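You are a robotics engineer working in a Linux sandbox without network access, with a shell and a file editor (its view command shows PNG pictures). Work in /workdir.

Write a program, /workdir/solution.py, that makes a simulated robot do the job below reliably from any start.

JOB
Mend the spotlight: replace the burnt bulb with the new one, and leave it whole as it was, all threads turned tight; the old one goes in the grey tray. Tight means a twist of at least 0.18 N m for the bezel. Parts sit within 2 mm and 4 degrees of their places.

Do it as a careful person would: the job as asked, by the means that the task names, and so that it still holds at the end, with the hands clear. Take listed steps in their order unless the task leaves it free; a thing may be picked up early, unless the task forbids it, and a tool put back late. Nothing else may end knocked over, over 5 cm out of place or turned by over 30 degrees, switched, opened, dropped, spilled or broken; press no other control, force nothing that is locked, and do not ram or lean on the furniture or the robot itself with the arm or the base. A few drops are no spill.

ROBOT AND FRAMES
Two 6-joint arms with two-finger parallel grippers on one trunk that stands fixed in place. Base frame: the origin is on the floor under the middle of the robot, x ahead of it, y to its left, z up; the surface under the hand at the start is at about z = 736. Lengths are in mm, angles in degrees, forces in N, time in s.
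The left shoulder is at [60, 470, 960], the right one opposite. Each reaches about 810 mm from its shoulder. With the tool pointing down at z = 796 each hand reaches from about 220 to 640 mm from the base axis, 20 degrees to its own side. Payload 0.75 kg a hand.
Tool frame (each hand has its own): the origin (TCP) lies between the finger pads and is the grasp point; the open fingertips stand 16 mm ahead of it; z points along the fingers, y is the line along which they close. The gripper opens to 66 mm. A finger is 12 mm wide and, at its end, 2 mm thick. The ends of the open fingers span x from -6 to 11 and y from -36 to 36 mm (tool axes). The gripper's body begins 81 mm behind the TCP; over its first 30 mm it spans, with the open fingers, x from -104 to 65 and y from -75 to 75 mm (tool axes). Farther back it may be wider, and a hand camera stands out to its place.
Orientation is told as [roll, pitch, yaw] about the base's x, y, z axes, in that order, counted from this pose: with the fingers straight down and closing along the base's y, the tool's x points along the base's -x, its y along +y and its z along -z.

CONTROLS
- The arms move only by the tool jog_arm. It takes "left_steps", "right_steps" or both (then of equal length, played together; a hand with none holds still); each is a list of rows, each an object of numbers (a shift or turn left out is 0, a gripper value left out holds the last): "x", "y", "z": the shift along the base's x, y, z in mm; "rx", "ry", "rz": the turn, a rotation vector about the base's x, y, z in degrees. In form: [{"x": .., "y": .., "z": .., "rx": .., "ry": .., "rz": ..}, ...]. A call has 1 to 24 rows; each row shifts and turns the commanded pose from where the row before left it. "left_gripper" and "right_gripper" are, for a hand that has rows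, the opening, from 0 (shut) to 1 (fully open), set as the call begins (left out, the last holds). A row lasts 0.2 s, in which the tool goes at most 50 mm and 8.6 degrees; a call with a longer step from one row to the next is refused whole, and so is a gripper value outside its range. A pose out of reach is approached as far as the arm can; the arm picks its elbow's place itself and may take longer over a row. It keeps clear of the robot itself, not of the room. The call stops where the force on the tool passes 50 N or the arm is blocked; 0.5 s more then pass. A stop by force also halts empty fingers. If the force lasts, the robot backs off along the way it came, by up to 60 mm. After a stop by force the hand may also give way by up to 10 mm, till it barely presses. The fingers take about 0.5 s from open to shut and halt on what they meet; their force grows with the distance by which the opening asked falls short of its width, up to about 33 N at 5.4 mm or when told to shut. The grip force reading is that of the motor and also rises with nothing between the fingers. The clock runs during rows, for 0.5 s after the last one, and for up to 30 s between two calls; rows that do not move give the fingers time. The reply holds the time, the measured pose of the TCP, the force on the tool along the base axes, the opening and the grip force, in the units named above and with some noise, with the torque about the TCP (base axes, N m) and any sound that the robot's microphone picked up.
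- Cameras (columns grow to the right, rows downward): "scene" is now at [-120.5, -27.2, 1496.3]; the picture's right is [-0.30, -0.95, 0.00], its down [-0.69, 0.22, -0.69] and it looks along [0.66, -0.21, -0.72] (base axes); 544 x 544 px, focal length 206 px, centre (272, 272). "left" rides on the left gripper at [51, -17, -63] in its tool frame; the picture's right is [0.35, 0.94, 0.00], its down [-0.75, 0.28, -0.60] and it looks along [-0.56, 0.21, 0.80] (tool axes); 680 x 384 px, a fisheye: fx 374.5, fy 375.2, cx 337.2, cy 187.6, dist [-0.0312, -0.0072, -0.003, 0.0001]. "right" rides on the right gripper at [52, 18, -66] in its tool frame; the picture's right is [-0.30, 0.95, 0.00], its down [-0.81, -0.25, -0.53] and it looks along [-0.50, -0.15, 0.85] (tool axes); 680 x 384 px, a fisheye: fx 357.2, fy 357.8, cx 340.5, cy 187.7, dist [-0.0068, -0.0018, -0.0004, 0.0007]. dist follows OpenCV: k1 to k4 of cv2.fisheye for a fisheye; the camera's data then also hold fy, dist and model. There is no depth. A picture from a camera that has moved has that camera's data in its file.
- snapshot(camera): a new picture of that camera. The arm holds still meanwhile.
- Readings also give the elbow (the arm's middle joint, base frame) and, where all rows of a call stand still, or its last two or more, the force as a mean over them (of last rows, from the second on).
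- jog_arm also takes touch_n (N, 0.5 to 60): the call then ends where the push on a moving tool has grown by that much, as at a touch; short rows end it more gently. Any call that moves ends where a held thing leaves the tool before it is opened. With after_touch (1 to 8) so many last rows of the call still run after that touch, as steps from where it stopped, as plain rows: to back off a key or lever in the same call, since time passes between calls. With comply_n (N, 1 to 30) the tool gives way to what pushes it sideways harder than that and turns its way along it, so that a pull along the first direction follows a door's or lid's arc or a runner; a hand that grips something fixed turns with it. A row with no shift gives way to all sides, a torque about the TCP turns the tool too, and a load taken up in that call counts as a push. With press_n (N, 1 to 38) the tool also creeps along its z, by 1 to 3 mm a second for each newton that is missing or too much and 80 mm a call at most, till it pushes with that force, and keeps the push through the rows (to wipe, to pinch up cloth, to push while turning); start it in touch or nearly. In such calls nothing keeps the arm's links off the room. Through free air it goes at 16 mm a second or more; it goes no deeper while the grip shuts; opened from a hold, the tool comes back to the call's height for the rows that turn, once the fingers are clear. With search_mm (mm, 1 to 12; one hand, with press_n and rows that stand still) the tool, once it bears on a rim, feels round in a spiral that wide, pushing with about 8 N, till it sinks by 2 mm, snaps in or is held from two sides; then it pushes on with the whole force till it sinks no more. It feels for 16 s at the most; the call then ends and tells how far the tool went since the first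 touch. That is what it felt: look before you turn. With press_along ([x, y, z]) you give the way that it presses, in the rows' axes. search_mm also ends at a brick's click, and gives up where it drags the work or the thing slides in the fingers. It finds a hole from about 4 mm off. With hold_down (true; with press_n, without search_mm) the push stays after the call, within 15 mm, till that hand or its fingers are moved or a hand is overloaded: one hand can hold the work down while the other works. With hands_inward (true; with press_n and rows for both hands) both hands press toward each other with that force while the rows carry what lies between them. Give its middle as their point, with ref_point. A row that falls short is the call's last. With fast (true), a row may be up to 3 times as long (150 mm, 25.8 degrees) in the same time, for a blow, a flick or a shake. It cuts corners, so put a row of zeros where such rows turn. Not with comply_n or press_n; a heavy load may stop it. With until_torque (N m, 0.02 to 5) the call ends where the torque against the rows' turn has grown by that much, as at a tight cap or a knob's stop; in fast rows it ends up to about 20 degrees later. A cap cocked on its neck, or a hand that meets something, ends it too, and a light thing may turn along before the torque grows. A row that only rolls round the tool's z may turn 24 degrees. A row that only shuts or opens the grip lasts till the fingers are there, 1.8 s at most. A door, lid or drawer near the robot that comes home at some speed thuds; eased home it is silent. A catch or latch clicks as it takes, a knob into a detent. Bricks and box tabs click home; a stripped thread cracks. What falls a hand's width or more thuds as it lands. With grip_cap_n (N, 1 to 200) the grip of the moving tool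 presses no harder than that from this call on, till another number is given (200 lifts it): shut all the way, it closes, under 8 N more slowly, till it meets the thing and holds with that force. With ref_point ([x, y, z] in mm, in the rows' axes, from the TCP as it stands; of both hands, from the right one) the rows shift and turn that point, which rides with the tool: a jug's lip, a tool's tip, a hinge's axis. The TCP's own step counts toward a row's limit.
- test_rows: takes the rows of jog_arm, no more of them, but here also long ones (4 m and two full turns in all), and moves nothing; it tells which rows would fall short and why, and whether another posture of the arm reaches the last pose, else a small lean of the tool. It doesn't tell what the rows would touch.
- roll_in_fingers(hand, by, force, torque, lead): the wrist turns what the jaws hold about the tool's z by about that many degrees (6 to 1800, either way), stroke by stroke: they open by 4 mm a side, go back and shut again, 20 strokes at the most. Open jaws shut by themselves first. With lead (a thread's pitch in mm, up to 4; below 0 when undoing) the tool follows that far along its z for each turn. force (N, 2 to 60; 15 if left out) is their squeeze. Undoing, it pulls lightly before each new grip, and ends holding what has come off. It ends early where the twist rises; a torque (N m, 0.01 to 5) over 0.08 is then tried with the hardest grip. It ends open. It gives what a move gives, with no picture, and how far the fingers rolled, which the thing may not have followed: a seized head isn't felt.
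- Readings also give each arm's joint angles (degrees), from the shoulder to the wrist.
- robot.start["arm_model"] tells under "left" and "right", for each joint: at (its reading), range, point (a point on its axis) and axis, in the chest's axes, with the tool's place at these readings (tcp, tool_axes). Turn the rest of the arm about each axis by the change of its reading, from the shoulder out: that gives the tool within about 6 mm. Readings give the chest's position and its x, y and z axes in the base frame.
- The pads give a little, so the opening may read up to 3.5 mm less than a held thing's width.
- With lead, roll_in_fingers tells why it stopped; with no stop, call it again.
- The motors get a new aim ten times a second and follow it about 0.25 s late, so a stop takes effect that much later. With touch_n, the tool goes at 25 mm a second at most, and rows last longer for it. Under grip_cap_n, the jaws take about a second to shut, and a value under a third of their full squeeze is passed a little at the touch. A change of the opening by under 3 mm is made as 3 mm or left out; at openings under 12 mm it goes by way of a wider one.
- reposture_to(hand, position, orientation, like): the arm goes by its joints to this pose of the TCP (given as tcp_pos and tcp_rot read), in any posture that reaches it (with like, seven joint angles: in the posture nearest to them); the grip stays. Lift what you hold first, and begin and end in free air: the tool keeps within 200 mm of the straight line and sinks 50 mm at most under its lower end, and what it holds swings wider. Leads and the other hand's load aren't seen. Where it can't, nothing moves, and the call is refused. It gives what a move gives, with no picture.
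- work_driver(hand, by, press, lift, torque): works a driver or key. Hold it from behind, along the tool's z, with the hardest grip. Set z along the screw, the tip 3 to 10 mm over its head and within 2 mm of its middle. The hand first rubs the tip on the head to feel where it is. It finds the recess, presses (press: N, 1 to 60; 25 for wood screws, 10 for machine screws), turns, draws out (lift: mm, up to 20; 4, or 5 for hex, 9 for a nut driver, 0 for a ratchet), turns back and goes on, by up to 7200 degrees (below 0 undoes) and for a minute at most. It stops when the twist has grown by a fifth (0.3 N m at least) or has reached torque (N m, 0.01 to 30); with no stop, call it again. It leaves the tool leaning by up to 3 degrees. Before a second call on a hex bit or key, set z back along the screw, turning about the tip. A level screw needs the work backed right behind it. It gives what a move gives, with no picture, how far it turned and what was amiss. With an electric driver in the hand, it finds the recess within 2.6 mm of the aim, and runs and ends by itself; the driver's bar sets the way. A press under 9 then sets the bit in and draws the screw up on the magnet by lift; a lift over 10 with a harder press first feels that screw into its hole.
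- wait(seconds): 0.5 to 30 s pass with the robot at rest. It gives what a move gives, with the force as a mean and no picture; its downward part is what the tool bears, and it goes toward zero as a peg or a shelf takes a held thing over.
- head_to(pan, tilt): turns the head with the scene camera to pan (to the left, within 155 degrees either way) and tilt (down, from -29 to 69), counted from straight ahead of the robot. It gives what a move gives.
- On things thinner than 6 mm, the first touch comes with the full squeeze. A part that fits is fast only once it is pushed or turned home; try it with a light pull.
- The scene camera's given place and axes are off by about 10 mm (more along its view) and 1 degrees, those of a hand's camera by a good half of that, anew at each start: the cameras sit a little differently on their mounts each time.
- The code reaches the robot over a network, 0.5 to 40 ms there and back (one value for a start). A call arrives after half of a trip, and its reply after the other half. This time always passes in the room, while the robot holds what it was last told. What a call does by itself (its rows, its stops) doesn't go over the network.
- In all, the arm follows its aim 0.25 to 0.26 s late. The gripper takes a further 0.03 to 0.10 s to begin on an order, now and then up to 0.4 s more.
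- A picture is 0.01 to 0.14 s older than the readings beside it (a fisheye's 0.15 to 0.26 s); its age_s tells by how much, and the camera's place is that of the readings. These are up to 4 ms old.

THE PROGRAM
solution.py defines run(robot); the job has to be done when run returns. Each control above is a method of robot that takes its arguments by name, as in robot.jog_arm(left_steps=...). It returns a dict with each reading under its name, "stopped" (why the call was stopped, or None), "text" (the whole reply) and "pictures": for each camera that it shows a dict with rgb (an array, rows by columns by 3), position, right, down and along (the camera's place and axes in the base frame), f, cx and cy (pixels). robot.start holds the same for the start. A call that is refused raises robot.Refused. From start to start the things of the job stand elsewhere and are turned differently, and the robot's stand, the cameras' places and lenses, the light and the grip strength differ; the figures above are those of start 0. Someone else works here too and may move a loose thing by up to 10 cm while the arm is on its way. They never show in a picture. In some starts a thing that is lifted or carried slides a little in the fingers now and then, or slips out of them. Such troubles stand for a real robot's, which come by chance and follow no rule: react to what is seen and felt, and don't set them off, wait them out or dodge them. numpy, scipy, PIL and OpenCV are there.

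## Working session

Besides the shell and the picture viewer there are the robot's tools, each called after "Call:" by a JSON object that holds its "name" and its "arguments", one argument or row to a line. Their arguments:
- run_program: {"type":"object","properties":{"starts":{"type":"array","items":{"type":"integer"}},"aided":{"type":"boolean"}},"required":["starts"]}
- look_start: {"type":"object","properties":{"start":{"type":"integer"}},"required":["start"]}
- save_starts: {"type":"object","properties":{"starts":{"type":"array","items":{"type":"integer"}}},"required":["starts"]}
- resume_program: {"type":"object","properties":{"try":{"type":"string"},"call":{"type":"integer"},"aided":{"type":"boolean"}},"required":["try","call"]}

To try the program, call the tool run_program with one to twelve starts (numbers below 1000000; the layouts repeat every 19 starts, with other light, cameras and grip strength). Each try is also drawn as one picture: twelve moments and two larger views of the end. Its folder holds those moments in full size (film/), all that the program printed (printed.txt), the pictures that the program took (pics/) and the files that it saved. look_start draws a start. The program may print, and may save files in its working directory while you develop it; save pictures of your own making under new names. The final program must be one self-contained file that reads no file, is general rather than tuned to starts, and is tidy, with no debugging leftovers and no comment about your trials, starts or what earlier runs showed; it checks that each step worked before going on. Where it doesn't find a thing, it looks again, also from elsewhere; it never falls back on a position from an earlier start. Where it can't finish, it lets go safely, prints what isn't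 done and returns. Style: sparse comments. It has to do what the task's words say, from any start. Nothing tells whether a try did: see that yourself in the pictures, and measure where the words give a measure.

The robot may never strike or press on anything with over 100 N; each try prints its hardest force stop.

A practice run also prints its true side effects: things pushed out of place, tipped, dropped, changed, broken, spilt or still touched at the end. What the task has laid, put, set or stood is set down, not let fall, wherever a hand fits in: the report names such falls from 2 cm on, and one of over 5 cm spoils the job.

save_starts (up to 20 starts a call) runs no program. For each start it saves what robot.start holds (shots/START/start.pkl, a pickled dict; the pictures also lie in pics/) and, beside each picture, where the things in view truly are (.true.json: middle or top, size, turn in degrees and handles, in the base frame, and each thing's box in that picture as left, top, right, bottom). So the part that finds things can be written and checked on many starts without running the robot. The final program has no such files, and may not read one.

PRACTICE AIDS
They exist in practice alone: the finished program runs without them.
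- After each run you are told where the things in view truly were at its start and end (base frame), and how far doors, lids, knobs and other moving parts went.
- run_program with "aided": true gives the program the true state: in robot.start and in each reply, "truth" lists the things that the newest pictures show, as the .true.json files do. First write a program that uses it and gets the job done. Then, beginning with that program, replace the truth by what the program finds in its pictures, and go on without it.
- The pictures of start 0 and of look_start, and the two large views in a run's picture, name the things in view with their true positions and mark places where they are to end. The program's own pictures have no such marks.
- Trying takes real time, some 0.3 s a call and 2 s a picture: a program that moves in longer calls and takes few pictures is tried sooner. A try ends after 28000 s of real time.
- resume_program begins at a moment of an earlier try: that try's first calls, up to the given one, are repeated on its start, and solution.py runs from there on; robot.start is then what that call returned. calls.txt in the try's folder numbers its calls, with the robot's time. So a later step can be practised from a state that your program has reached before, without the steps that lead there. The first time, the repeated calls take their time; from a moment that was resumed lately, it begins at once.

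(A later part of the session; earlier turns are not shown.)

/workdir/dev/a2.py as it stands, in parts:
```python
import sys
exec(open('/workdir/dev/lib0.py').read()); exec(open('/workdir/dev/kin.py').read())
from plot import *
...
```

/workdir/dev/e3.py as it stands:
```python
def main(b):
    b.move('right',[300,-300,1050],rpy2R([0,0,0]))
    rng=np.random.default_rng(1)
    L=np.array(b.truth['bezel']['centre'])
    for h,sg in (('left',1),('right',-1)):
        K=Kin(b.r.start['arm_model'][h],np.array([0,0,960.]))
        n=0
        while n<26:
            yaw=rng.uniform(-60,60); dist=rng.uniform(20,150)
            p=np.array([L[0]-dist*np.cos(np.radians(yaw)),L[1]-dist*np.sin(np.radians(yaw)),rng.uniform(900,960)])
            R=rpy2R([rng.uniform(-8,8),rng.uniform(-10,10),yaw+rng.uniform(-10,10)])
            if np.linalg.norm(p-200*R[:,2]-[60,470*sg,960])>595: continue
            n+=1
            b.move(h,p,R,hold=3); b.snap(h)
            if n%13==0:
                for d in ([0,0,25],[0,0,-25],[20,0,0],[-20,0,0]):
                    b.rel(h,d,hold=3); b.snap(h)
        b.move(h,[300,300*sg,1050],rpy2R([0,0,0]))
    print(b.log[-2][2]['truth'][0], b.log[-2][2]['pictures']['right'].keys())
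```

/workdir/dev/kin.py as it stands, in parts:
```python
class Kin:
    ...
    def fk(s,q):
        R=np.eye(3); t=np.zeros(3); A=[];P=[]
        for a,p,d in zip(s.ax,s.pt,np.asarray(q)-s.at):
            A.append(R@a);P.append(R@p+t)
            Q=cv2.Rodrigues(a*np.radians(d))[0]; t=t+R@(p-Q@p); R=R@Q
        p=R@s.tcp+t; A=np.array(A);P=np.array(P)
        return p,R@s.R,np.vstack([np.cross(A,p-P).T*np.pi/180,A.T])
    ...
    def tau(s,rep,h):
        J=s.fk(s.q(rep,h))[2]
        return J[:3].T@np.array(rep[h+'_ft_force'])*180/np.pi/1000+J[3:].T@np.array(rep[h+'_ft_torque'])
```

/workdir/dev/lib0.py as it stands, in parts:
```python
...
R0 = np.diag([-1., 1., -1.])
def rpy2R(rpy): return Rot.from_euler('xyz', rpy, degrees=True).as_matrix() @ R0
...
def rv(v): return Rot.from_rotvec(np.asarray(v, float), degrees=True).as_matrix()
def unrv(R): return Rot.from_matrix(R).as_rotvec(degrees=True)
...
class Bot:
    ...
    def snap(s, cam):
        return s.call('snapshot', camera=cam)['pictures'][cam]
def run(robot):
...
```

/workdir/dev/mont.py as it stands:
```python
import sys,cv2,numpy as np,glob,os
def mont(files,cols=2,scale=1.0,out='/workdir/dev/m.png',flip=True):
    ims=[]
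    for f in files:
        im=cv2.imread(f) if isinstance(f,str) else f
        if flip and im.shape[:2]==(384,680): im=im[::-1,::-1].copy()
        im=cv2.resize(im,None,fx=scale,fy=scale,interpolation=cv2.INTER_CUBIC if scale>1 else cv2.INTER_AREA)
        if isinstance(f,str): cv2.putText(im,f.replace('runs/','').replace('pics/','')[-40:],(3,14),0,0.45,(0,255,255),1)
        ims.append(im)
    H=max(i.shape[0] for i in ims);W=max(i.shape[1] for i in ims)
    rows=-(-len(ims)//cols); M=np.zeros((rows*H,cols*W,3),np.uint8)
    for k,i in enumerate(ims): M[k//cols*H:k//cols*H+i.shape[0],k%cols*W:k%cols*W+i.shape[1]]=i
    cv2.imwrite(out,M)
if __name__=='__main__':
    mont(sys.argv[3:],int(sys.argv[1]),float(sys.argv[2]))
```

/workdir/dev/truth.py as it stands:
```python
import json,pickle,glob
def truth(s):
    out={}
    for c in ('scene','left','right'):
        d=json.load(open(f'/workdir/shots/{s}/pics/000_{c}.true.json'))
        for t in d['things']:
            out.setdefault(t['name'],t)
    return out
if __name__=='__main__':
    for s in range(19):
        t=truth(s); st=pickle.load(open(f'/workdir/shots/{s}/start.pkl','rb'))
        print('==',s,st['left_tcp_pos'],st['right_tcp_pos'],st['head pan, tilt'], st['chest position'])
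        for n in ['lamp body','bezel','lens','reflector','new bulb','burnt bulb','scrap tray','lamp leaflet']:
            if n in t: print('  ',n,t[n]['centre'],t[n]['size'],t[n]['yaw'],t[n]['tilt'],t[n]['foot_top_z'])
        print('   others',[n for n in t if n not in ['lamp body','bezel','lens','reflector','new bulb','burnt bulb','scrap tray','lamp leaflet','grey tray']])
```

View /workdir/dev/m.png

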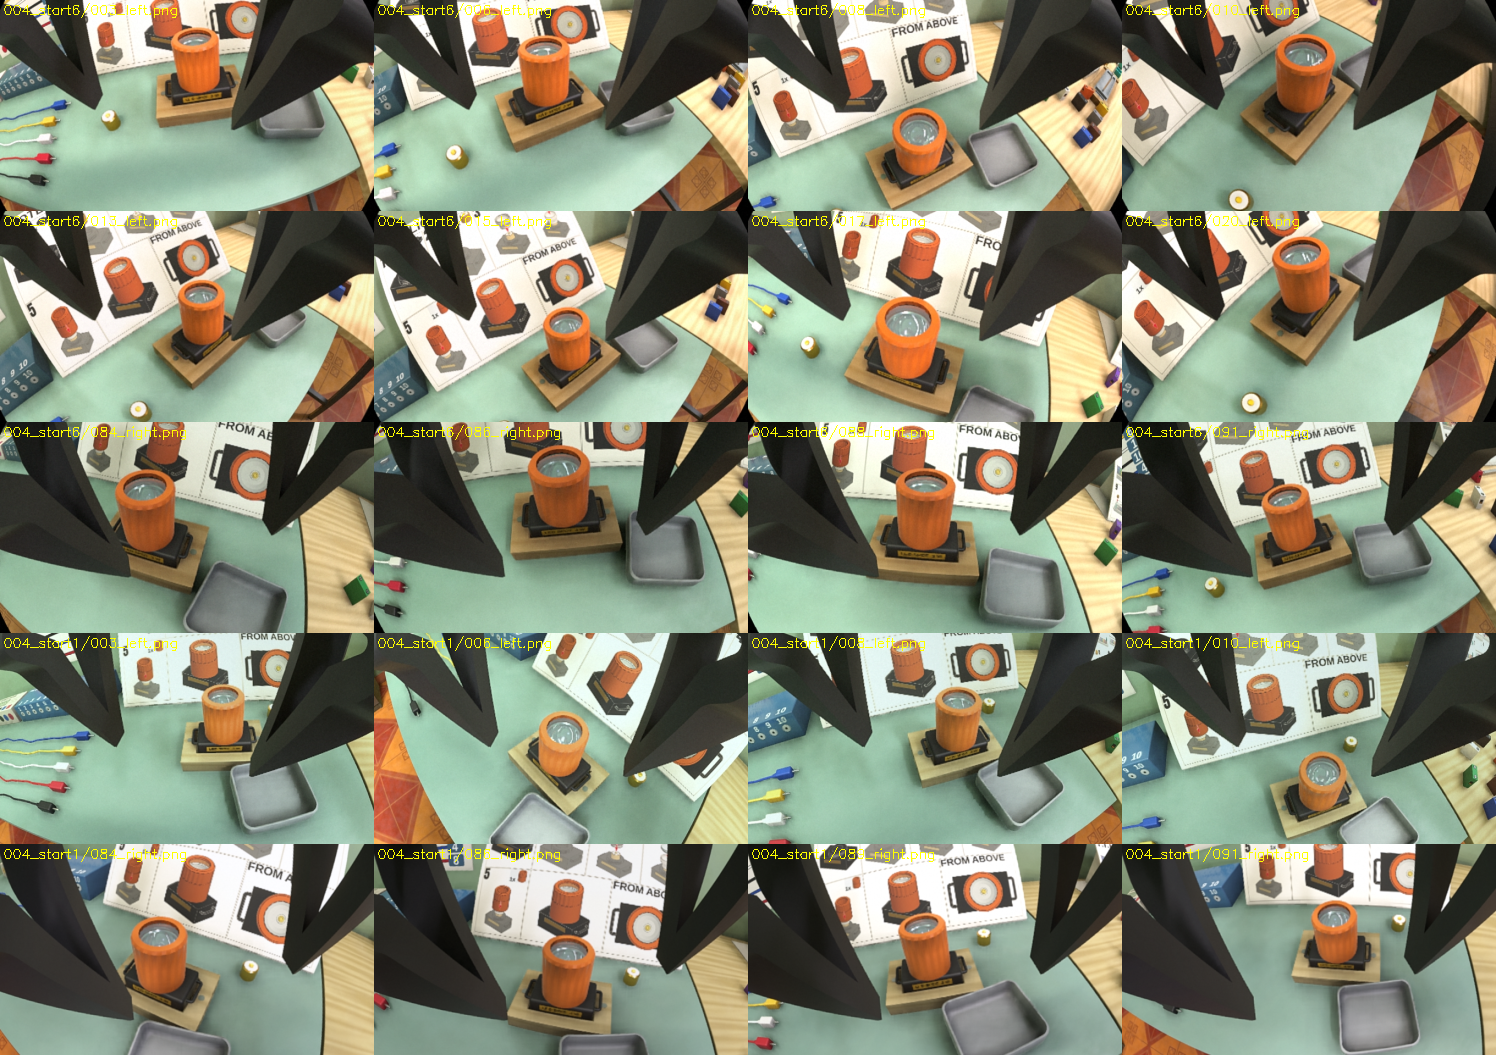

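```bash
cd /workdir; cat > dev/ba.py <<'E'
import sys
exec(open('/workdir/dev/lib0.py').read()); exec(open('/workdir/dev/kin.py').read())
from scipy import ndimage, sparse
from scipy.optimize import least_squares
def rays(c,uv):
    uv=np.asarray(uv,float); x=(uv[...,0]-c['cx'])/c['f']; y=(uv[...,1]-c['cy'])/c.get('fy',c['f'])
    rd=np.hypot(x,y)+1e-12; th=rd.copy(); k=c['dist']
    for _ in range(8):
        t2=th*th; th=th-(th*(1+t2*(k[0]+t2*(k[1]+t2*(k[2]+t2*k[3]))))-rd)/(1+t2*(3*k[0]+t2*(5*k[1]+t2*(7*k[2]+9*t2*k[3]))))
    s=np.sin(th)/rd
    return np.stack([x*s,y*s,np.cos(th)],-1)
def proj(c,P):
    r=np.hypot(P[...,0],P[...,1])+1e-12; th=np.arctan2(r,P[...,2]); k=c['dist']; t2=th*th
    d=th*(1+t2*(k[0]+t2*(k[1]+t2*(k[2]+t2*k[3]))))/r
    return np.stack([c['cx']+c['f']*d*P[...,0],c['cy']+c['fy']*d*P[...,1]],-1)
def camR(c): return Rot.from_matrix(np.array([c['right'],c['down'],c['along']]).T).as_matrix()
def load(run,h):
    log=pickle.load(open(f'/workdir/runs/{run}/log.pkl','rb')); V=[]; last=log[0][2]
    for n,kw,r in log[1:]:
        if n=='snapshot':
            if kw['camera']==h: V.append((r['pictures'][h],last))
        else: last={**last,**r}
    return log,V
def tracks(V):
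    g=[cv2.cvtColor(c['rgb'],cv2.COLOR_RGB2GRAY) for c,_ in V]
    fing=np.percentile(g,85,axis=0)<85
    mask=(~ndimage.binary_dilation(fing,iterations=8)).astype(np.uint8)
    sift=cv2.SIFT_create(1500,contrastThreshold=0.02,enable_precise_upscale=True); F=[]
    for im,(c,_) in zip(g,V):
        kp,d=sift.detectAndCompute(im,mask); d=np.sqrt(d/d.sum(1,keepdims=True))
        k=np.array([p.size<12 for p in kp]); uv=np.array([p.pt for p in kp])[k]; F.append((uv,d[k],rays(c,uv)))
    off=np.cumsum([0]+[len(f[0]) for f in F]); E=[]
    for i in range(len(F)):
        for j in range(i):
            S=F[i][1]@F[j][1].T; b=S.argmax(1); s2=np.partition(S,-2,1)[:,-2:]
            ok=((2-2*s2[:,1])<0.55*(2-2*s2[:,0]))&(S.argmax(0)[b]==np.arange(len(b)))
            a=np.nonzero(ok)[0]; b=b[ok]
            if len(a)<20: continue
            ra,rb=F[i][2][a],F[j][2][b]
            _,m=cv2.findEssentialMat(ra[:,:2]/ra[:,2:],rb[:,:2]/rb[:,2:],np.eye(3),cv2.RANSAC,0.999,1.2/370)
            if m is None: continue
            m=m.ravel()>0
            if m.sum()>=15: E.append(np.c_[a[m]+off[i],b[m]+off[j]])
    E=np.vstack(E); n=off[-1]
    _,lab=sparse.csgraph.connected_components(sparse.coo_matrix((np.ones(len(E)),E.T),(n,n)),False)
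    vi=np.repeat(np.arange(len(F)),np.diff(off)); ray=np.vstack([f[2] for f in F])
    k=np.bincount(lab)[lab]>=4
    return vi[k],np.unique(lab[k],return_inverse=True)[1],ray[k]
def skew(v):
    S=np.zeros(v.shape+(3,)); S[...,0,1]=-v[...,2];S[...,0,2]=v[...,1];S[...,1,2]=-v[...,0]; return S-np.swapaxes(S,-1,-2)
def ba(P,R,vi,pi,ray,it=40):
    P0,R0_=P.copy(),R.copy(); P=P.copy();R=R.copy(); m=pi.max()+1; n=len(P)
    X=np.zeros((m,3)); np.add.at(X,pi,P[vi]+300*np.einsum('nij,nj->ni',R[vi],ray)); X/=np.bincount(pi)[:,None]
    for k in range(it):
        d=np.einsum('nij,nj->ni',R[vi],ray); v=X[pi]-P[vi]; L=np.linalg.norm(v,axis=1); u=v/L[:,None]
        e=(u-d)*370; en=np.linalg.norm(e,axis=1); sc=max(0.5,40*0.7**k); w=1/(1+(en/sc)**2)/sc**2
        Jx=370*(np.eye(3)-u[:,:,None]*u[:,None])/L[:,None,None]; Jc=np.concatenate([-Jx,370*skew(d)*np.pi/180],2)
        Hxx=np.zeros((m,3,3)); np.add.at(Hxx,pi,w[:,None,None]*Jx.transpose(0,2,1)@Jx); Hxx+=np.eye(3)*1e-3/sc**2
        gx=np.zeros((m,3)); np.add.at(gx,pi,w[:,None]*np.einsum('nij,ni->nj',Jx,e))
        Hcc=np.zeros((n,6,6)); np.add.at(Hcc,vi,w[:,None,None]*Jc.transpose(0,2,1)@Jc)
        gc=np.zeros((n,6)); np.add.at(gc,vi,w[:,None]*np.einsum('nij,ni->nj',Jc,e))
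        pw=1/np.array([10,10,10,3,3,3.])**2
        Hcc+=np.diag(pw); gc+=pw*np.c_[P-P0,unrv(R@R0_.transpose(0,2,1))]
        B=np.zeros((n,m,6,3)); np.add.at(B,(vi,pi),w[:,None,None]*Jc.transpose(0,2,1)@Jx)
        Hi=np.linalg.inv(Hxx); BH=(B@Hi).transpose(0,2,1,3).reshape(6*n,3*m); B=B.transpose(0,2,1,3).reshape(6*n,3*m)
        dc=-np.linalg.solve(sparse.block_diag(Hcc).toarray()-BH@B.T,gc.ravel()-BH@gx.ravel())
        dx=-np.einsum('mij,mj->mi',Hi,gx+(B.T@dc).reshape(m,3)); dc=dc.reshape(n,6)
        dx*=np.minimum(1,60/(np.linalg.norm(dx,axis=1)+1e-9))[:,None]
        X+=dx;P+=dc[:,:3];R=rv(dc[:,3:])@R
    print('obs',len(en),'pts',m,'median px',np.median(en),'min per view',np.bincount(vi,en<1).min())
    return P,R,X,en
if __name__=='__main__':
  for run in sys.argv[1:]:
    for h in ('left','right'):
        log,V=load(run,h); vi,pi,ray=tracks(V)
        P0=np.array([c['position'] for c,_ in V]);Rr=np.array([camR(c) for c,_ in V])
        P,R,X,en=ba(P0,Rr,vi,pi,ray)
        K=Kin(log[0][2]['arm_model'][h],np.array([0,0,960.]))
        pickle.dump(dict(P0=P0,R0=Rr,P=P,R=R,X=X,vi=vi,pi=pi,ray=ray,en=en,q=np.array([K.q(r,h) for _,r in V]),model=log[0][2]['arm_model'][h],F=np.array([r[h+'_ft_force']+r[h+'_ft_torque'] for _,r in V])),open(f'/workdir/dev/ba_{run}_{h}.pkl','wb'))
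E
time python3 dev/ba.py 004_start6 004_start1
cat > dev/a3.py <<'E'
from ba import *
for run in ('004_start6','004_start1'):
  for h in ('left','right'):
    D=pickle.load(open(f'/workdir/dev/ba_{run}_{h}.pkl','rb')); K=Kin(D['model'],np.array([0,0,960.]))
    q=D['q']; p,R,_=K.fk(q[0]); mt=R.T@(D['P0'][0]-p); mR=R.T@D['R0'][0]
    c=D['P'].mean(0)
    def res(x):
        out=[]
        G=rv(x[15:18])
        for i in range(len(q)):
            p,R,_=K.fk(q[i]+x[:6])
            out.append(np.r_[p+R@(mt+x[6:9])-(c+x[12:15]+(1+x[18]/100)*G@(D['P'][i]-c)),4*unrv(R@rv(x[9:12])@mR@(G@D['R'][i]).T)])
        return np.r_[np.ravel(out),x[:6]/3,x[6:9]/5,x[9:12]/.6,x[12:15]/100,x[15:18]/100]
    s=least_squares(res,np.zeros(19),loss='soft_l1'); r=s.fun[:len(q)*6].reshape(-1,6)/[1,1,1,4,4,4]
    print(run,h,'dq',s.x[:6],'mount',s.x[6:12],'glob',s.x[12:]); print(' rms',r.std(0))
    if h=='left' and run=='004_start6': print(np.c_[r,q,D['F']])
E
python3 dev/a3.py
```

```text
obs 13081 pts 1322 median px 0.4336508814318201 min per view 98.0
obs 10610 pts 1105 median px 0.6064197877137406 min per view 81.0
obs 10398 pts 1021 median px 0.6183047038097054 min per view 94.0
obs 14315 pts 1317 median px 0.45133242526749145 min per view 128.0
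004_start6 left dq [-0.04  0.83 -0.67  0.06 -1.31 -3.84] mount [-1.44 -5.96 10.87  0.33  0.17  0.16] glob [ -0.36  -7.51 -14.59  -0.98  -0.22  -3.68  46.15]
 rms [0.19 0.13 0.19 0.04 0.04 0.04]
[[  0.44  -0.11   0.32   0.01   0.1    0.05  64.11  38.51  60.96  -6.46  85.66  64.68  -9.    19.1   -0.9    0.31   0.24   0.05]
 [  0.08   0.11  -0.21   0.07   0.03   0.05  58.8   28.88  79.43  -3.81  67.17  37.9   11.   -19.8   -1.7    0.38   0.13   0.06]
 [  0.15  -0.06   0.13  -0.04  -0.01   0.01  49.63  39.54  49.05   4.05  87.7   23.66 -19.4   20.4   -6.7   -0.21  -0.31   0.04]
 [  0.37  -0.13  -0.01   0.04   0.02  -0.03  45.94  37.83  62.66   7.04  84.96  -2.75  19.7  -20.3    0.3    0.39   0.25  -0.03]
 [ -0.03  -0.28  -0.1   -0.     0.02   0.03  54.29  21.83  82.47  -7.37  71.26  19.64  13.7  -16.7    0.8    0.23   0.3    0.01]
 [ -0.22  -0.11  -0.01   0.04  -0.04   0.04  56.76  24.74  74.15 -10.12  75.54  24.72  -9.2   17.1   -4.6   -0.4   -0.13  -0.09]
 [  0.2   -0.08  -0.02   0.01  -0.     0.07  55.03  46.71  43.9   -3.46  81.45  76.14 -11.1   14.    -0.9    0.09  -0.06  -0.03]
 [ -0.03  -0.05   0.04   0.03  -0.02   0.01  51.26  35.55  66.74  -2.21  83.49   3.25  12.6  -17.7   -2.8   -0.32  -0.27   0.01]
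 [ -0.24   0.18   0.46  -0.05   0.02  -0.04  62.08  39.47  49.38  -2.35  88.69  69.7  -11.5   24.1   -6.1   -0.37  -0.09  -0.05]
 [  0.02   0.11   0.13  -0.04  -0.04   0.02  48.96  40.01  56.43   3.19  79.69   3.44  -5.9    5.4    1.7    0.28   0.19   0.02]
 [ -0.06  -0.12   0.1    0.06  -0.03   0.04  59.66  52.02  37.51  -5.63  89.23  74.54 -15.3   28.3   -3.8   -0.39  -0.12  -0.11]
 [  0.03  -0.07   0.04  -0.04   0.01  -0.    60.63  44.68  52.36  -2.13  88.68  54.96  14.2  -24.5   -2.    -0.3   -0.28   0.01]
 [ -0.11   0.15  -0.18  -0.06  -0.01  -0.04  53.39  38.19  60.22  -4.56  82.58  25.72  16.2  -23.     0.6    0.28   0.25   0.07]
 [ -0.03   0.17  -0.29  -0.05  -0.04  -0.    53.4   37.91  56.45  -4.62  86.87  25.39   0.6   -0.9   -9.1   -0.32  -0.21   0.04]
 [ -0.04   0.1   -0.07   0.04  -0.02  -0.03  53.37  37.93  59.27  -4.63  83.13  25.36  13.   -18.     2.     0.31   0.27   0.02]
 [ -0.26  -0.27   0.01   0.03  -0.05   0.02  51.83  38.91  54.99  -4.63  84.8   23.95 -17.2   19.3   -4.3   -0.27  -0.27   0.01]
 [ -0.09  -0.02  -0.18   0.04  -0.01  -0.03  52.97  38.51  59.77  -4.62  82.8   25.19  17.3  -21.9    1.1    0.26   0.28  -0.02]
 [ -0.15   0.    -0.32  -0.04  -0.07   0.03  61.3   42.48  45.8   -4.26  87.87  85.33 -13.3   25.5   -7.    -0.37  -0.08  -0.09]
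 [  0.09   0.15  -0.     0.     0.04  -0.01  52.95  24.77  79.44   3.87  79.72  13.89  12.1  -17.4   -2.    -0.26  -0.25   0.07]
 [ -0.09   0.29   0.02  -0.04  -0.05  -0.03  53.2   43.62  50.67   4.4   92.09  34.57 -15.7   22.2   -3.5   -0.29  -0.27  -0.01]
 [ -0.05   0.09  -0.02   0.06   0.02   0.01  57.26  33.92  74.27  -0.7   71.65  40.63  12.7  -19.4   -1.6    0.31   0.26  -0.01]
 [  0.56  -0.01  -0.57   0.04   0.1   -0.08  49.06  50.77  30.54   4.1  102.66   7.61 -22.6   23.7   -7.7   -0.25  -0.31   0.07]
 [  0.07  -0.04  -0.03   0.04   0.02  -0.01  50.88  23.37  84.81  -4.27  74.36   3.2   13.4  -15.8   -0.9    0.28   0.31   0.09]
 [ -0.03  -0.09   0.14  -0.01   0.05   0.02  50.    36.25  56.85  -1.64  78.62   3.05 -16.2   18.9   -5.4   -0.24  -0.28   0.04]
 [ -0.13   0.21  -0.12  -0.03  -0.05  -0.06  52.17  33.36  73.77  -3.88  70.27   4.55  13.6  -17.2   -2.3    0.15   0.15  -0.02]
 [ -0.2   -0.13   0.09  -0.    -0.     0.04  49.99  43.35  48.29  -0.72  85.76   4.69 -19.2   21.2   -4.6   -0.23  -0.32   0.02]
 [ -0.08  -0.03   0.19   0.02   0.03   0.05  50.44  37.63  66.54  -1.48  73.39   0.91  16.9  -19.8   -0.8    0.23   0.3    0.04]
 [ -0.14  -0.07  -0.1    0.02   0.02  -0.01  60.14  31.12  73.93  -7.96  67.54  45.18  11.2  -17.3   -1.     0.33   0.23   0.01]
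 [  0.04   0.01   0.28   0.05  -0.02  -0.01  54.    33.21  63.59  -5.42  79.19  11.48 -13.4   17.8   -4.7   -0.33  -0.19   0.  ]
 [ -0.08   0.16   0.09  -0.06  -0.02   0.    52.62  36.39  62.56  -5.7   79.45   1.13 -10.7   12.6   -1.6   -0.11  -0.13   0.02]
 [  0.21   0.12  -0.04  -0.06   0.01  -0.04  52.59  36.55  58.59  -5.63  84.04   0.63 -11.4   13.2   -5.7   -0.31  -0.3    0.  ]
 [  0.25  -0.03   0.24   0.03  -0.    -0.04  52.59  36.55  61.68  -5.67  80.34   0.71   3.2   -5.4    5.     0.36   0.25   0.01]
 [ -0.19   0.05  -0.05  -0.02  -0.03  -0.03  51.    39.33  57.14  -5.61  81.86  -0.76 -16.3   18.2   -3.6   -0.28  -0.3   -0.01]
 [ -0.14  -0.18   0.02  -0.05   0.02   0.04  52.47  38.62  62.37  -5.59  79.71   0.93  16.7  -21.8   -0.7    0.31   0.24  -0.01]]
004_start6 right dq [ 0.07 -0.4   0.02 -3.22 -0.63  2.15] mount [-2.33 -2.64  4.86 -0.14 -0.02  0.09] glob [ 6.94 -3.02 -2.14 -0.78 -3.17 -1.75 11.89]
 rms [0.22 0.24 0.35 0.05 0.07 0.05]
004_start1 left dq [-0.01 -0.46 -0.08 -2.11  0.99 -0.56] mount [ 2.91 -0.35  3.89 -0.06  0.01  0.02] glob [-1.67  5.97  0.66  1.58 -1.2  -0.69 11.25]
 rms [0.33 0.31 0.37 0.05 0.07 0.05]
004_start1 right dq [ 0.06  1.    0.13 -4.18 -1.47  0.04] mount [-0.48 -1.66  6.44 -0.51 -0.02  0.02] glob [  5.24  -4.9  -15.28  -1.82  -3.23   0.03  42.22]
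 rms [0.27 0.25 0.35 0.05 0.06 0.07]
real	0m49.203s
user	1m32.475s
sys	0m0.891s
```

Call:
{"name": "save_starts", "arguments": {
  "starts": [19,38,57,25,44,63,29,48,31,50,35,54]
}}

```text
shots/19: start.pkl, pics/000_scene.true.json, pics/000_right.true.json, pics/000_left.true.json
shots/38: start.pkl, pics/000_scene.true.json, pics/000_right.true.json, pics/000_left.true.json
shots/57: start.pkl, pics/000_scene.true.json, pics/000_right.true.json, pics/000_left.true.json
shots/25: start.pkl, pics/000_scene.true.json, pics/000_right.true.json, pics/000_left.true.json
shots/44: start.pkl, pics/000_scene.true.json, pics/000_right.true.json, pics/000_left.true.json
shots/63: start.pkl, pics/000_scene.true.json, pics/000_right.true.json, pics/000_left.true.json
shots/29: start.pkl, pics/000_scene.true.json, pics/000_right.true.json, pics/000_left.true.json
shots/48: start.pkl, pics/000_scene.true.json, pics/000_right.true.json, pics/000_left.true.json
shots/31: start.pkl, pics/000_scene.true.json, pics/000_right.true.json, pics/000_left.true.json
shots/50: start.pkl, pics/000_scene.true.json, pics/000_right.true.json, pics/000_left.true.json
shots/35: start.pkl, pics/000_scene.true.json, pics/000_right.true.json, pics/000_left.true.json
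shots/54: start.pkl, pics/000_scene.true.json, pics/000_right.true.json, pics/000_left.true.json
```

```bash
cd /workdir/dev; cat > a4.py <<'E'
from ba import *
from truth import truth
from mont import mont
for s in [0,19,38,57,6,25,44,63,10,29,48,12,31,50]:
    t=truth(s); print(s,[(t[n]['centre'],t[n]['size'][0],t[n]['yaw']) for n in ('bezel','new bulb','scrap tray') if n in t])
ims=[]
for s in [0,19,1,2,3,4,5,6,7,8,9,16]:
    st=pickle.load(open(f'/workdir/shots/{s}/start.pkl','rb'))
    for h in ('left','right'):
        c=st['pictures'][h]; p=np.array(st[h+'_tcp_pos']);R=rpy2R(st[h+'_tcp_rot'])
        mt=R.T@(c['position']-p); mR=R.T@camR(c)
        print(s,h,mt,mR[:,2],mR[:,0],c['f'],c['cx'],c['cy'],c['dist'][0],c['rgb'].shape)
        if s in (0,6,16):
          for y in (-33,33):
            uv=proj(c,(np.array([0,y,16.])-mt)@mR); o=np.round(uv).astype(int)-45
            im=cv2.resize(c['rgb'][o[1]:o[1]+90,o[0]:o[0]+90,::-1],None,fx=4,fy=4,interpolation=cv2.INTER_CUBIC)
            im=(255*(im/255.)**.6).astype(np.uint8)
            for x in (-6,0,11):
                for yy in (33,36): cv2.circle(im,tuple(((proj(c,(np.array([x,yy*np.sign(y),16.])-mt)@mR)-o+.5)*4).astype(int)),2,(0,0,255),-1)
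            ims.append(im[::-1,::-1].copy())
mont(ims,4)
E
python3 a4.py
```

```text
0 [([479.0, 91.0, 811.0], 59.0, -76.0), ([372.0, 52.0, 750.0], 26.0, -159.0), ([508.0, -63.0, 748.0], 103.0, -92.0)]
19 [([479.0, 91.0, 811.0], 59.0, -76.0), ([372.0, 52.0, 750.0], 26.0, -159.0), ([508.0, -63.0, 748.0], 103.0, -92.0)]
38 [([479.0, 91.0, 811.0], 59.0, -76.0), ([372.0, 52.0, 750.0], 26.0, -159.0), ([508.0, -63.0, 748.0], 103.0, -92.0)]
57 [([479.0, 91.0, 811.0], 59.0, -76.0), ([372.0, 52.0, 750.0], 26.0, -159.0), ([508.0, -63.0, 748.0], 103.0, -92.0)]
6 [([447.0, 14.0, 815.0], 57.0, 150.0), ([394.0, 144.0, 754.0], 25.0, -43.0), ([415.0, -114.0, 754.0], 98.0, -92.0)]
25 [([447.0, 14.0, 815.0], 57.0, 150.0), ([394.0, 145.0, 754.0], 25.0, -43.0), ([415.0, -114.0, 754.0], 98.0, -92.0)]
44 [([447.0, 14.0, 815.0], 57.0, 150.0), ([394.0, 144.0, 754.0], 25.0, -43.0), ([415.0, -114.0, 754.0], 98.0, -92.0)]
63 [([447.0, 14.0, 815.0], 57.0, 150.0), ([394.0, 145.0, 754.0], 25.0, -43.0), ([415.0, -114.0, 754.0], 98.0, -92.0)]
10 [([517.0, 84.0, 804.0], 51.0, -89.0), ([447.0, 103.0, 751.0], 22.0, -137.0), ([418.0, -22.0, 752.0], 107.0, -108.0)]
29 [([517.0, 84.0, 804.0], 51.0, -89.0), ([447.0, 103.0, 751.0], 22.0, -137.0), ([418.0, -22.0, 752.0], 107.0, -108.0)]
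48 [([517.0, 84.0, 804.0], 51.0, -89.0), ([447.0, 103.0, 751.0], 22.0, -137.0), ([418.0, -22.0, 752.0], 107.0, -108.0)]
12 [([474.0, -41.0, 800.0], 53.0, -90.0), ([380.0, -152.0, 745.0], 101.0, -95.0)]
31 [([474.0, -40.0, 800.0], 53.0, -90.0), ([556.0, -114.0, 744.0], 23.0, 166.0), ([380.0, -152.0, 745.0], 101.0, -95.0)]
50 [([474.0, -41.0, 800.0], 53.0, -90.0), ([556.0, -114.0, 744.0], 23.0, 166.0), ([380.0, -152.0, 745.0], 101.0, -95.0)]
0 left [ 51.14 -16.13 -63.34] [-0.56  0.21  0.8 ] [ 0.35  0.94 -0.  ] 374.5 337.2 187.6 -0.0312 (384, 680, 3)
0 right [ 51.88  17.39 -66.08] [-0.5  -0.15  0.85] [-0.3   0.95 -0.  ] 357.2 340.5 187.7 -0.0068 (384, 680, 3)
19 left [ 52.67  -7.66 -63.61] [-0.6  0.1  0.8] [0.19 0.98 0.03] 373.1 332.1 197.3 0.0071 (384, 680, 3)
19 right [ 52.84  19.19 -65.78] [-0.51 -0.2   0.84] [-0.23  0.97  0.09] 355.2 331.1 189.4 -0.0109 (384, 680, 3)
1 left [ 50.56 -14.99 -66.72] [-0.59  0.18  0.79] [ 0.26  0.96 -0.02] 360.2 349.5 189.9 0.0104 (384, 680, 3)
1 right [ 41.37  15.89 -61.48] [-0.64 -0.11  0.76] [-0.24  0.97 -0.07] 374.1 331.1 196.2 -0.0004 (384, 680, 3)
2 left [ 54.69 -16.06 -67.58] [-0.61  0.15  0.78] [ 0.21  0.98 -0.02] 361.2 355.6 191.5 0.0137 (384, 680, 3)
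2 right [ 45.38  17.23 -66.01] [-0.6  -0.21  0.77] [-0.27  0.96  0.05] 373.3 341.6 194.8 0.0216 (384, 680, 3)
3 left [ 44.52 -15.3  -64.65] [-0.59  0.21  0.78] [0.34 0.94 0.01] 359.9 339.0 200.7 0.0358 (384, 680, 3)
3 right [ 45.03  15.46 -61.55] [-0.64 -0.15  0.75] [-0.23  0.97 -0.01] 364.0 332.2 200.3 -0.0367 (384, 680, 3)
4 left [ 52.05 -19.21 -64.98] [-0.62  0.09  0.78] [0.17 0.99 0.02] 365.7 356.0 192.6 -0.0225 (384, 680, 3)
4 right [ 50.66  14.74 -65.65] [-0.58 -0.16  0.8 ] [-0.29  0.96 -0.02] 365.8 336.2 190.1 0.0256 (384, 680, 3)
5 left [ 53.56 -13.48 -66.7 ] [-0.64  0.16  0.75] [ 0.17  0.98 -0.06] 374.2 341.1 190.9 0.0154 (384, 680, 3)
5 right [ 50.33  16.33 -65.37] [-0.64 -0.13  0.75] [-0.28  0.96 -0.07] 355.3 320.0 197.8 -0.0141 (384, 680, 3)
6 left [ 53.56 -15.7  -68.56] [-0.59  0.13  0.8 ] [ 0.17  0.98 -0.04] 356.9 344.7 194.3 -0.0265 (384, 680, 3)
6 right [ 46.88  16.53 -65.26] [-0.57 -0.17  0.81] [-0.3   0.95 -0.02] 363.8 319.6 198.9 -0.0085 (384, 680, 3)
7 left [ 50.25 -14.37 -63.24] [-0.53  0.11  0.84] [0.23 0.97 0.02] 315.9 335.0 196.3 0.0676 (384, 680, 3)
7 right [ 45.93   5.14 -61.66] [-0.57 -0.13  0.81] [-0.2   0.98  0.02] 353.7 358.9 180.5 0.0343 (384, 680, 3)
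8 left [ 51.71  -7.54 -66.03] [-0.58  0.22  0.78] [ 0.23  0.97 -0.1 ] 365.9 343.0 184.2 0.0167 (384, 680, 3)
8 right [ 52.77   7.22 -64.82] [-0.61 -0.2   0.77] [-0.29  0.96  0.03] 374.5 349.8 193.2 -0.0324 (384, 680, 3)
9 left [ 52.96 -15.26 -67.06] [-0.63  0.18  0.76] [ 0.2   0.98 -0.06] 384.2 322.2 190.1 -0.026 (384, 680, 3)
9 right [ 49.66  16.61 -66.13] [-0.58 -0.1   0.81] [-0.15  0.99  0.01] 352.2 335.0 189.8 0.0165 (384, 680, 3)
16 left [ 55.25  -7.25 -63.87] [-0.51  0.18  0.84] [0.35 0.94 0.01] 365.2 327.6 187.7 -0.0211 (384, 680, 3)
16 right [ 47.04   7.31 -63.49] [-0.52 -0.14  0.84] [-0.17  0.98  0.05] 347.3 338.1 195.9 -0.0143 (384, 680, 3)
```

View /workdir/dev/m.png

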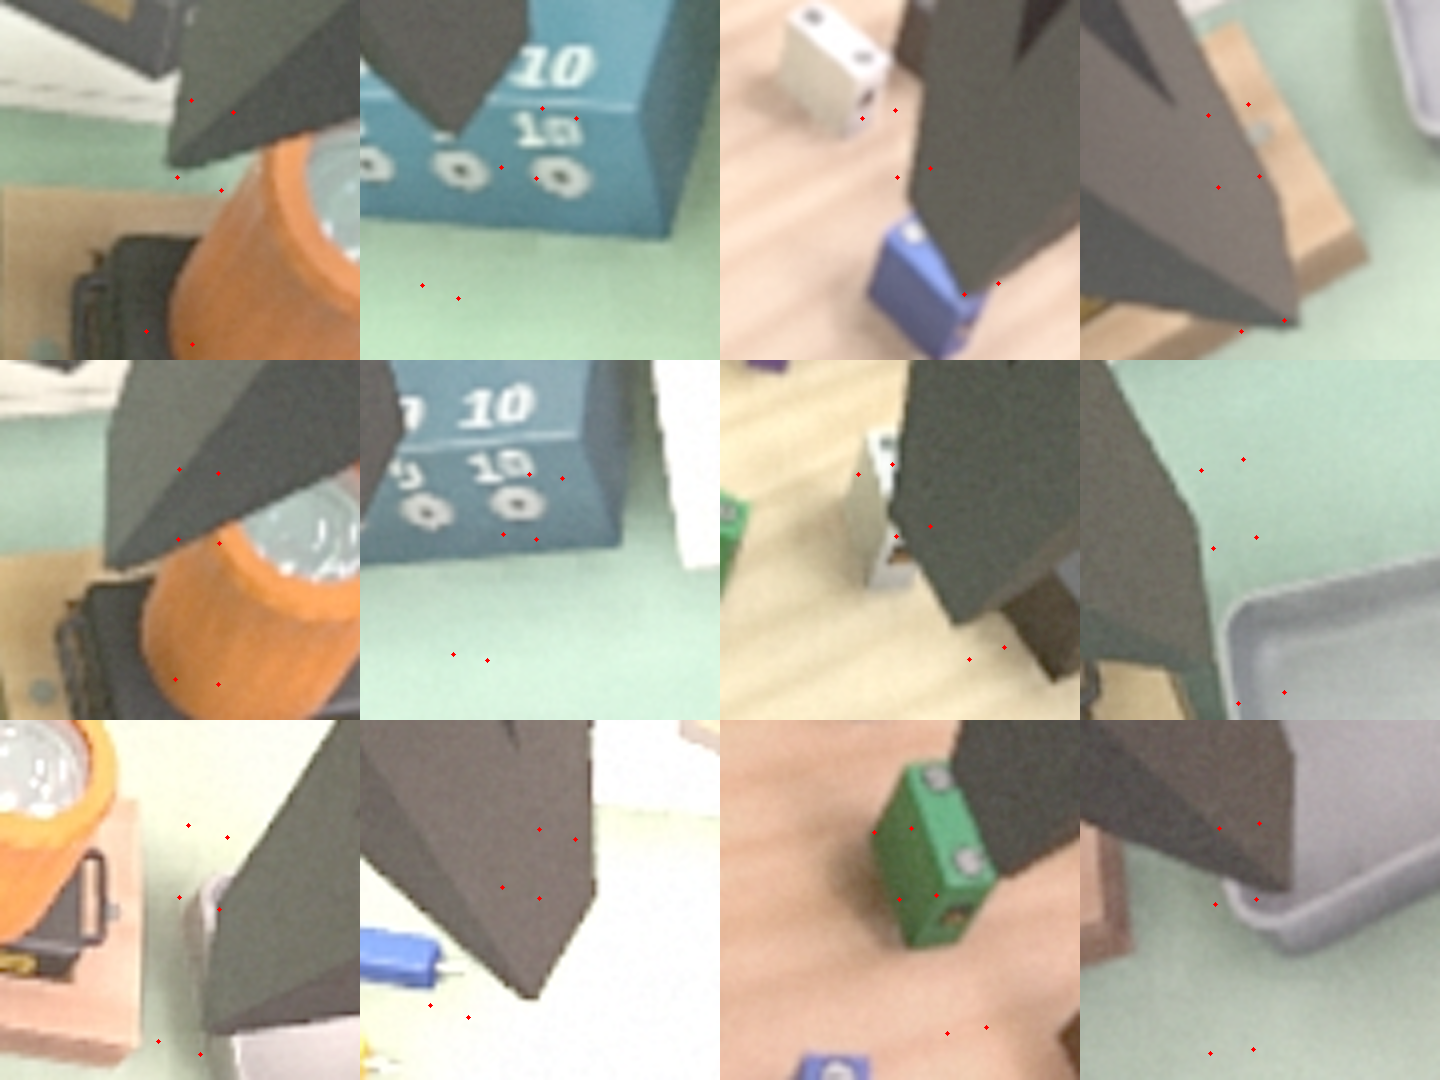

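```bash
cd /workdir; mkdir -p dev/src; cat > dev/src/00_head.py <<'E'
"""Mends the spotlight: opens it, swaps the bulb and closes it again."""
import itertools

import cv2
import numpy as np
from scipy import ndimage, sparse
from scipy.spatial.transform import Rotation

UP = np.array([0.0, 0.0, 1.0])
FINGERS_DOWN = np.diag([-1.0, 1.0, -1.0])
OPEN = 66.0
TIP = 16.0


class Trouble(Exception):
    """A step that did not work."""


def turn(vector):
    return Rotation.from_rotvec(np.asarray(vector, float), degrees=True).as_matrix()


def turn_of(matrix):
    return Rotation.from_matrix(matrix).as_rotvec(degrees=True)


def norm(v):
    return np.linalg.norm(v, axis=-1)


def unit(v):
    return v / (norm(v)[..., None] + 1e-12)


def angle(a, b):
    return np.degrees(np.arctan2(norm(np.cross(a, b)), np.sum(a * b, -1)))


def wrap(degrees):
    return (degrees + 180) % 360 - 180


def heading(degrees):
    a = np.radians(degrees)
    return np.stack([np.cos(a), np.sin(a), 0 * a], -1)


def facing(yaw, lean=0.0, roll=0.0):
    """Tool axes with the camera looking toward yaw and the fingers leaning that way."""
    return turn([0, 0, yaw]) @ turn([0, -lean, 0]) @ turn([roll, 0, 0]) @ FINGERS_DOWN

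E
cat > dev/src/10_arm.py <<'E'

class Arm:
    """One arm, steered joint by joint so that the friction of each can be allowed for."""

    JOINTS = [0, 1, 3, 4, 5, 6]
    BAND = np.array([0.16, 1.1, 0.45, 0.3, 0.28, 0.15])

    def __init__(self, robot, side):
        self.robot, self.side = robot, side
        model = robot.start["arm_model"][side]
        chest = np.array(robot.start["chest position"])
        self.zero = np.array(model["at"])[self.JOINTS]
        self.limits = np.array(model["range"])[self.JOINTS]
        self.points = np.array(model["point"])[self.JOINTS] + chest
        self.axes = unit(np.array(model["axis"])[self.JOINTS])
        self.tool = np.array(model["tcp"]) + chest, turn(turn_of(np.array(model["tool_axes"]).T))
        self.shoulder = self.points[1]
        self.offset = np.zeros(6)
        self.band = self.BAND.copy()
        self.sag = np.zeros(6)
        self.way = np.zeros(6)
        self.read(robot.start)
        self.aim = self.q.copy()

    def chain(self, q):
        """TCP, tool axes and Jacobian (per degree) at these joint angles."""
        R, t, axes, points = np.eye(3), np.zeros(3), [], []
        for axis, point, change in zip(self.axes, self.points, np.radians(q - self.zero)):
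            axes.append(R @ axis)
            points.append(R @ point + t)
            Q = cv2.Rodrigues(axis * change)[0]
            t, R = t + R @ (point - Q @ point), R @ Q
        p, axes = R @ self.tool[0] + t, np.array(axes)
        return p, R @ self.tool[1], np.vstack([np.radians(np.cross(axes, p - points)).T, axes.T])

    def pose(self, q=None):
        return self.chain((self.q if q is None else q) + self.offset)[:2]

    def solve(self, p, R, q=None):
        """Joint readings that give this true pose, or None."""
        q = (self.q if q is None else q).copy()
        for _ in range(40):
            at, axes, J = self.chain(q + self.offset)
            error = np.r_[p - at, turn_of(R @ axes.T)]
            if np.abs(error).max() < 0.005:
                inside = (q > self.limits[:, 0] + 3) & (q < self.limits[:, 1] - 3)
                return q if inside.all() else None
            step = np.linalg.solve(J.T @ J + 1e-4 * np.eye(6), J.T @ error)
            q += step * min(1, 15 / np.abs(step).max())
            q[2] = max(q[2], 26.0)
        return None

    def read(self, reply):
        get = lambda name: np.array(reply[f"{self.side}_{name}"], float)
        q = get("joint angles")[self.JOINTS]
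        self.told = get("tcp_pos"), Rotation.from_euler("xyz", get("tcp_rot"), degrees=True).as_matrix() @ FINGERS_DOWN
        p, R, J = self.chain(q)
        A = np.vstack([J, np.eye(6)])
        self.q = q + np.linalg.lstsq(A, np.r_[self.told[0] - p, turn_of(self.told[1] @ R.T), np.zeros(6)], rcond=None)[0]
        self.width, self.squeeze = float(get("width")), float(get("grasp_force"))
        self.force, self.torque = get("ft_force"), get("ft_torque")

    def play(self, aims, width=None, **options):
        """Sends joint aims, one a row."""
        for first in range(0, len(aims), 24):
            rows, (p0, R0, _) = [], self.chain(self.aim)
            for aim in aims[first:first + 24]:
                p, R, _ = self.chain(aim)
                rows.append(dict(zip(("x", "y", "z", "rx", "ry", "rz"), map(float, np.r_[p - p0, turn_of(R @ R0.T)]))))
                p0, R0, self.aim = p, R, aim.copy()
            if width is not None:
                options[self.side + "_gripper"] = float(np.clip(width / OPEN, 0, 1))
            reply = self.robot.jog_arm(**{self.side + "_steps": rows}, **options)
            self.read(reply)
            if reply["stopped"]:
                self.aim, self.way = self.q + self.sag, np.zeros(6)
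                raise Trouble(f"the {self.side} arm was stopped: {reply['stopped']}")

    def follow(self, path, rest=1, **options):
        """Runs through joint angles, leading each joint by its friction."""
        start, before = self.q, self.way.copy()
        aims, aim, last, run = [], self.aim, self.q, np.zeros(6)
        for q in path:
            moves = np.abs(q - last) > 0.015
            way = np.where(moves, np.sign(q - last), self.way)
            turned = way != self.way
            if turned.any():
                aim = np.where(turned, last + self.sag + 0.8 * way * self.band, aim)
                aims.append(aim)
            run = np.where(turned, 0, run) + np.where(moves, np.abs(q - last), 0)
            aim = np.where(moves, q + self.sag + way * self.band, aim)
            aims.append(aim)
            last, self.way = np.where(moves, q, last), way
        self.play(aims + [aim] * rest, **options)
        miss = np.where(run > 0, last - self.q, 0)
        sure = (before * self.way < 0) & (np.abs(self.q - start) > 0.15) & (np.abs(self.q - start).max() < 15)
        wider = np.clip(self.band + 0.25 * sure * miss * self.way, 0.4 * self.BAND, 2 * self.BAND) - self.band
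        self.band += wider
        self.sag += miss - wider * self.way

    def line(self, p, R, step, twist=6.0):
        p0, R0 = self.pose()
        rotation = turn_of(R @ R0.T)
        count = int(max(norm(p - p0) / step, norm(rotation) / twist)) + 1
        path = [self.q]
        for part in np.arange(1, count + 1) / count:
            path.append(self.solve(p0 + part * (p - p0), turn(part * rotation) @ R0, path[-1]))
            if path[-1] is None:
                raise Trouble(f"the {self.side} arm does not reach")
        return path[1:]

    def move(self, p, R, step=20.0, **options):
        self.follow(self.line(p, R, step), **options)

    def nudge(self, p, R, **options):
        """One short step toward a pose, reversing only the joints that have to."""
        at, axes, J = self.chain(self.q + self.offset)
        weight = np.array([1, 1, 0.6, 1.2, 1.2, 0.6])
        A, b = J * weight[:, None], np.r_[p - at, turn_of(R @ axes.T)] * weight
        best = None
        for used in itertools.product((0, 1), repeat=6):
            B = A * used
            step = np.linalg.solve(B.T @ B + 0.02 * np.eye(6), B.T @ b)
            cost = norm(B @ step - b) ** 2 + 0.02 * step @ step
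            cost += np.sum((norm(A.T) * used * np.where(step * self.way > 0, 0.02, 0.03 + 0.08 * self.band)) ** 2)
            if best is None or cost < best[0]:
                best = cost, step
        self.follow([self.q + best[1]], **options)

    def settle(self, p, R, within=0.5, tries=6):
        for _ in range(tries):
            at, axes = self.pose()
            if norm((p - at) * [1, 1, 0.6]) < within and norm(turn_of(R @ axes.T)) < 0.5 + within:
                return
            self.nudge(p, R)

E
cat > dev/src/99_dev.py <<'E'


import pickle, traceback, time
np.set_printoptions(precision=2, suppress=True, linewidth=200)
class Tap:
    def __init__(s, robot):
        s._r = robot; s.start = robot.start; s.Refused = robot.Refused; s.log = []; s.truth = {}
        s.note('start', {}, robot.start)
    def note(s, name, kw, rep):
        for t in rep.get('truth') or []: s.truth[t['name']] = t
        s.log.append((name, kw, {**rep, 'pictures': {c: {k: v for k, v in p.items() if k != 'rgb'} for c, p in rep['pictures'].items()}}))
        ex = [l for l in rep['text'].split('\n') if not l.startswith(('left_', 'right_', 't:', 'chest', 'head', 'taken')) and 'joints allow' not in l]
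        if ex: print('  [%d %s]' % (len(s.log) - 1, name), ex)
    def __getattr__(s, name):
        f = getattr(s._r, name)
        def g(**kw):
            rep = f(**kw); s.note(name, kw, rep); return rep
        return g
TAP = None
def dbg(*a):
    print('#%d' % (len(TAP.log) - 1), *[round(float(x), 2) if isinstance(x, (float, np.floating)) else x for x in a])
def tru(*names):
    for n in names:
        t = TAP.truth.get(n)
        if t: print('      true', n, t['centre'], 'yaw', t['yaw'], 'tilt', t['tilt'], t['foot_top_z'])
_run = run
def run(robot):
    global TAP
    TAP = Tap(robot); t0 = time.process_time()
    try: _run(TAP)
    except Exception: print(traceback.format_exc()); raise
    finally:
        print('cpu', round(time.process_time() - t0))
        if not getattr(robot, 'replay', False): pickle.dump(TAP.log, open('log.pkl', 'wb'))
E
cat > dev/e4.py <<'E'

def run(robot):
    rng=np.random.default_rng(0)
    A={h:Arm(robot,h) for h in ('left','right')}
    for h,sg in (('left',1),('right',-1)):
        A[h].move(np.array([300,300.*sg,1050]),facing(-35*sg))
    for h,sg in (('left',1),('right',-1)):
        a=A[h]
        for dist,lean in ((440,0),(520,10),(580,20)):
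            az=-52*sg; p=a.shoulder+dist*heading(az); p[2]=890; R=facing(az,lean)
            a.move(p,R); E=[]
            def err(p):
                at,ax=a.pose(); return np.r_[turn([0,0,-az])@(at-p),turn([0,0,-az])@turn_of(ax@R.T)]
            for k in range(5): print(h,dist,'settle',err(p)); a.nudge(p,R)
            for z in list(range(5,45,5))+list(range(35,-5,-5)):
                a.nudge(p+z*UP,R); print('   z',z,err(p+z*UP),a.way)
            for k in range(6):
                d=rng.normal(size=3)*[2,2,0]; a.nudge(p+d,R); e=err(p+d); a.nudge(p+d,R); print('   d',d,e,err(p+d))
            a.move(p+40*UP,R,step=4); print('   line',err(p+40*UP))
            a.move(p,R,step=4); print('   line',err(p))
            print('band',a.band,'sag',a.sag)
E
cat dev/src/00_head.py dev/src/10_arm.py dev/e4.py dev/src/99_dev.py > solution.py
```

```text
(no output)
```

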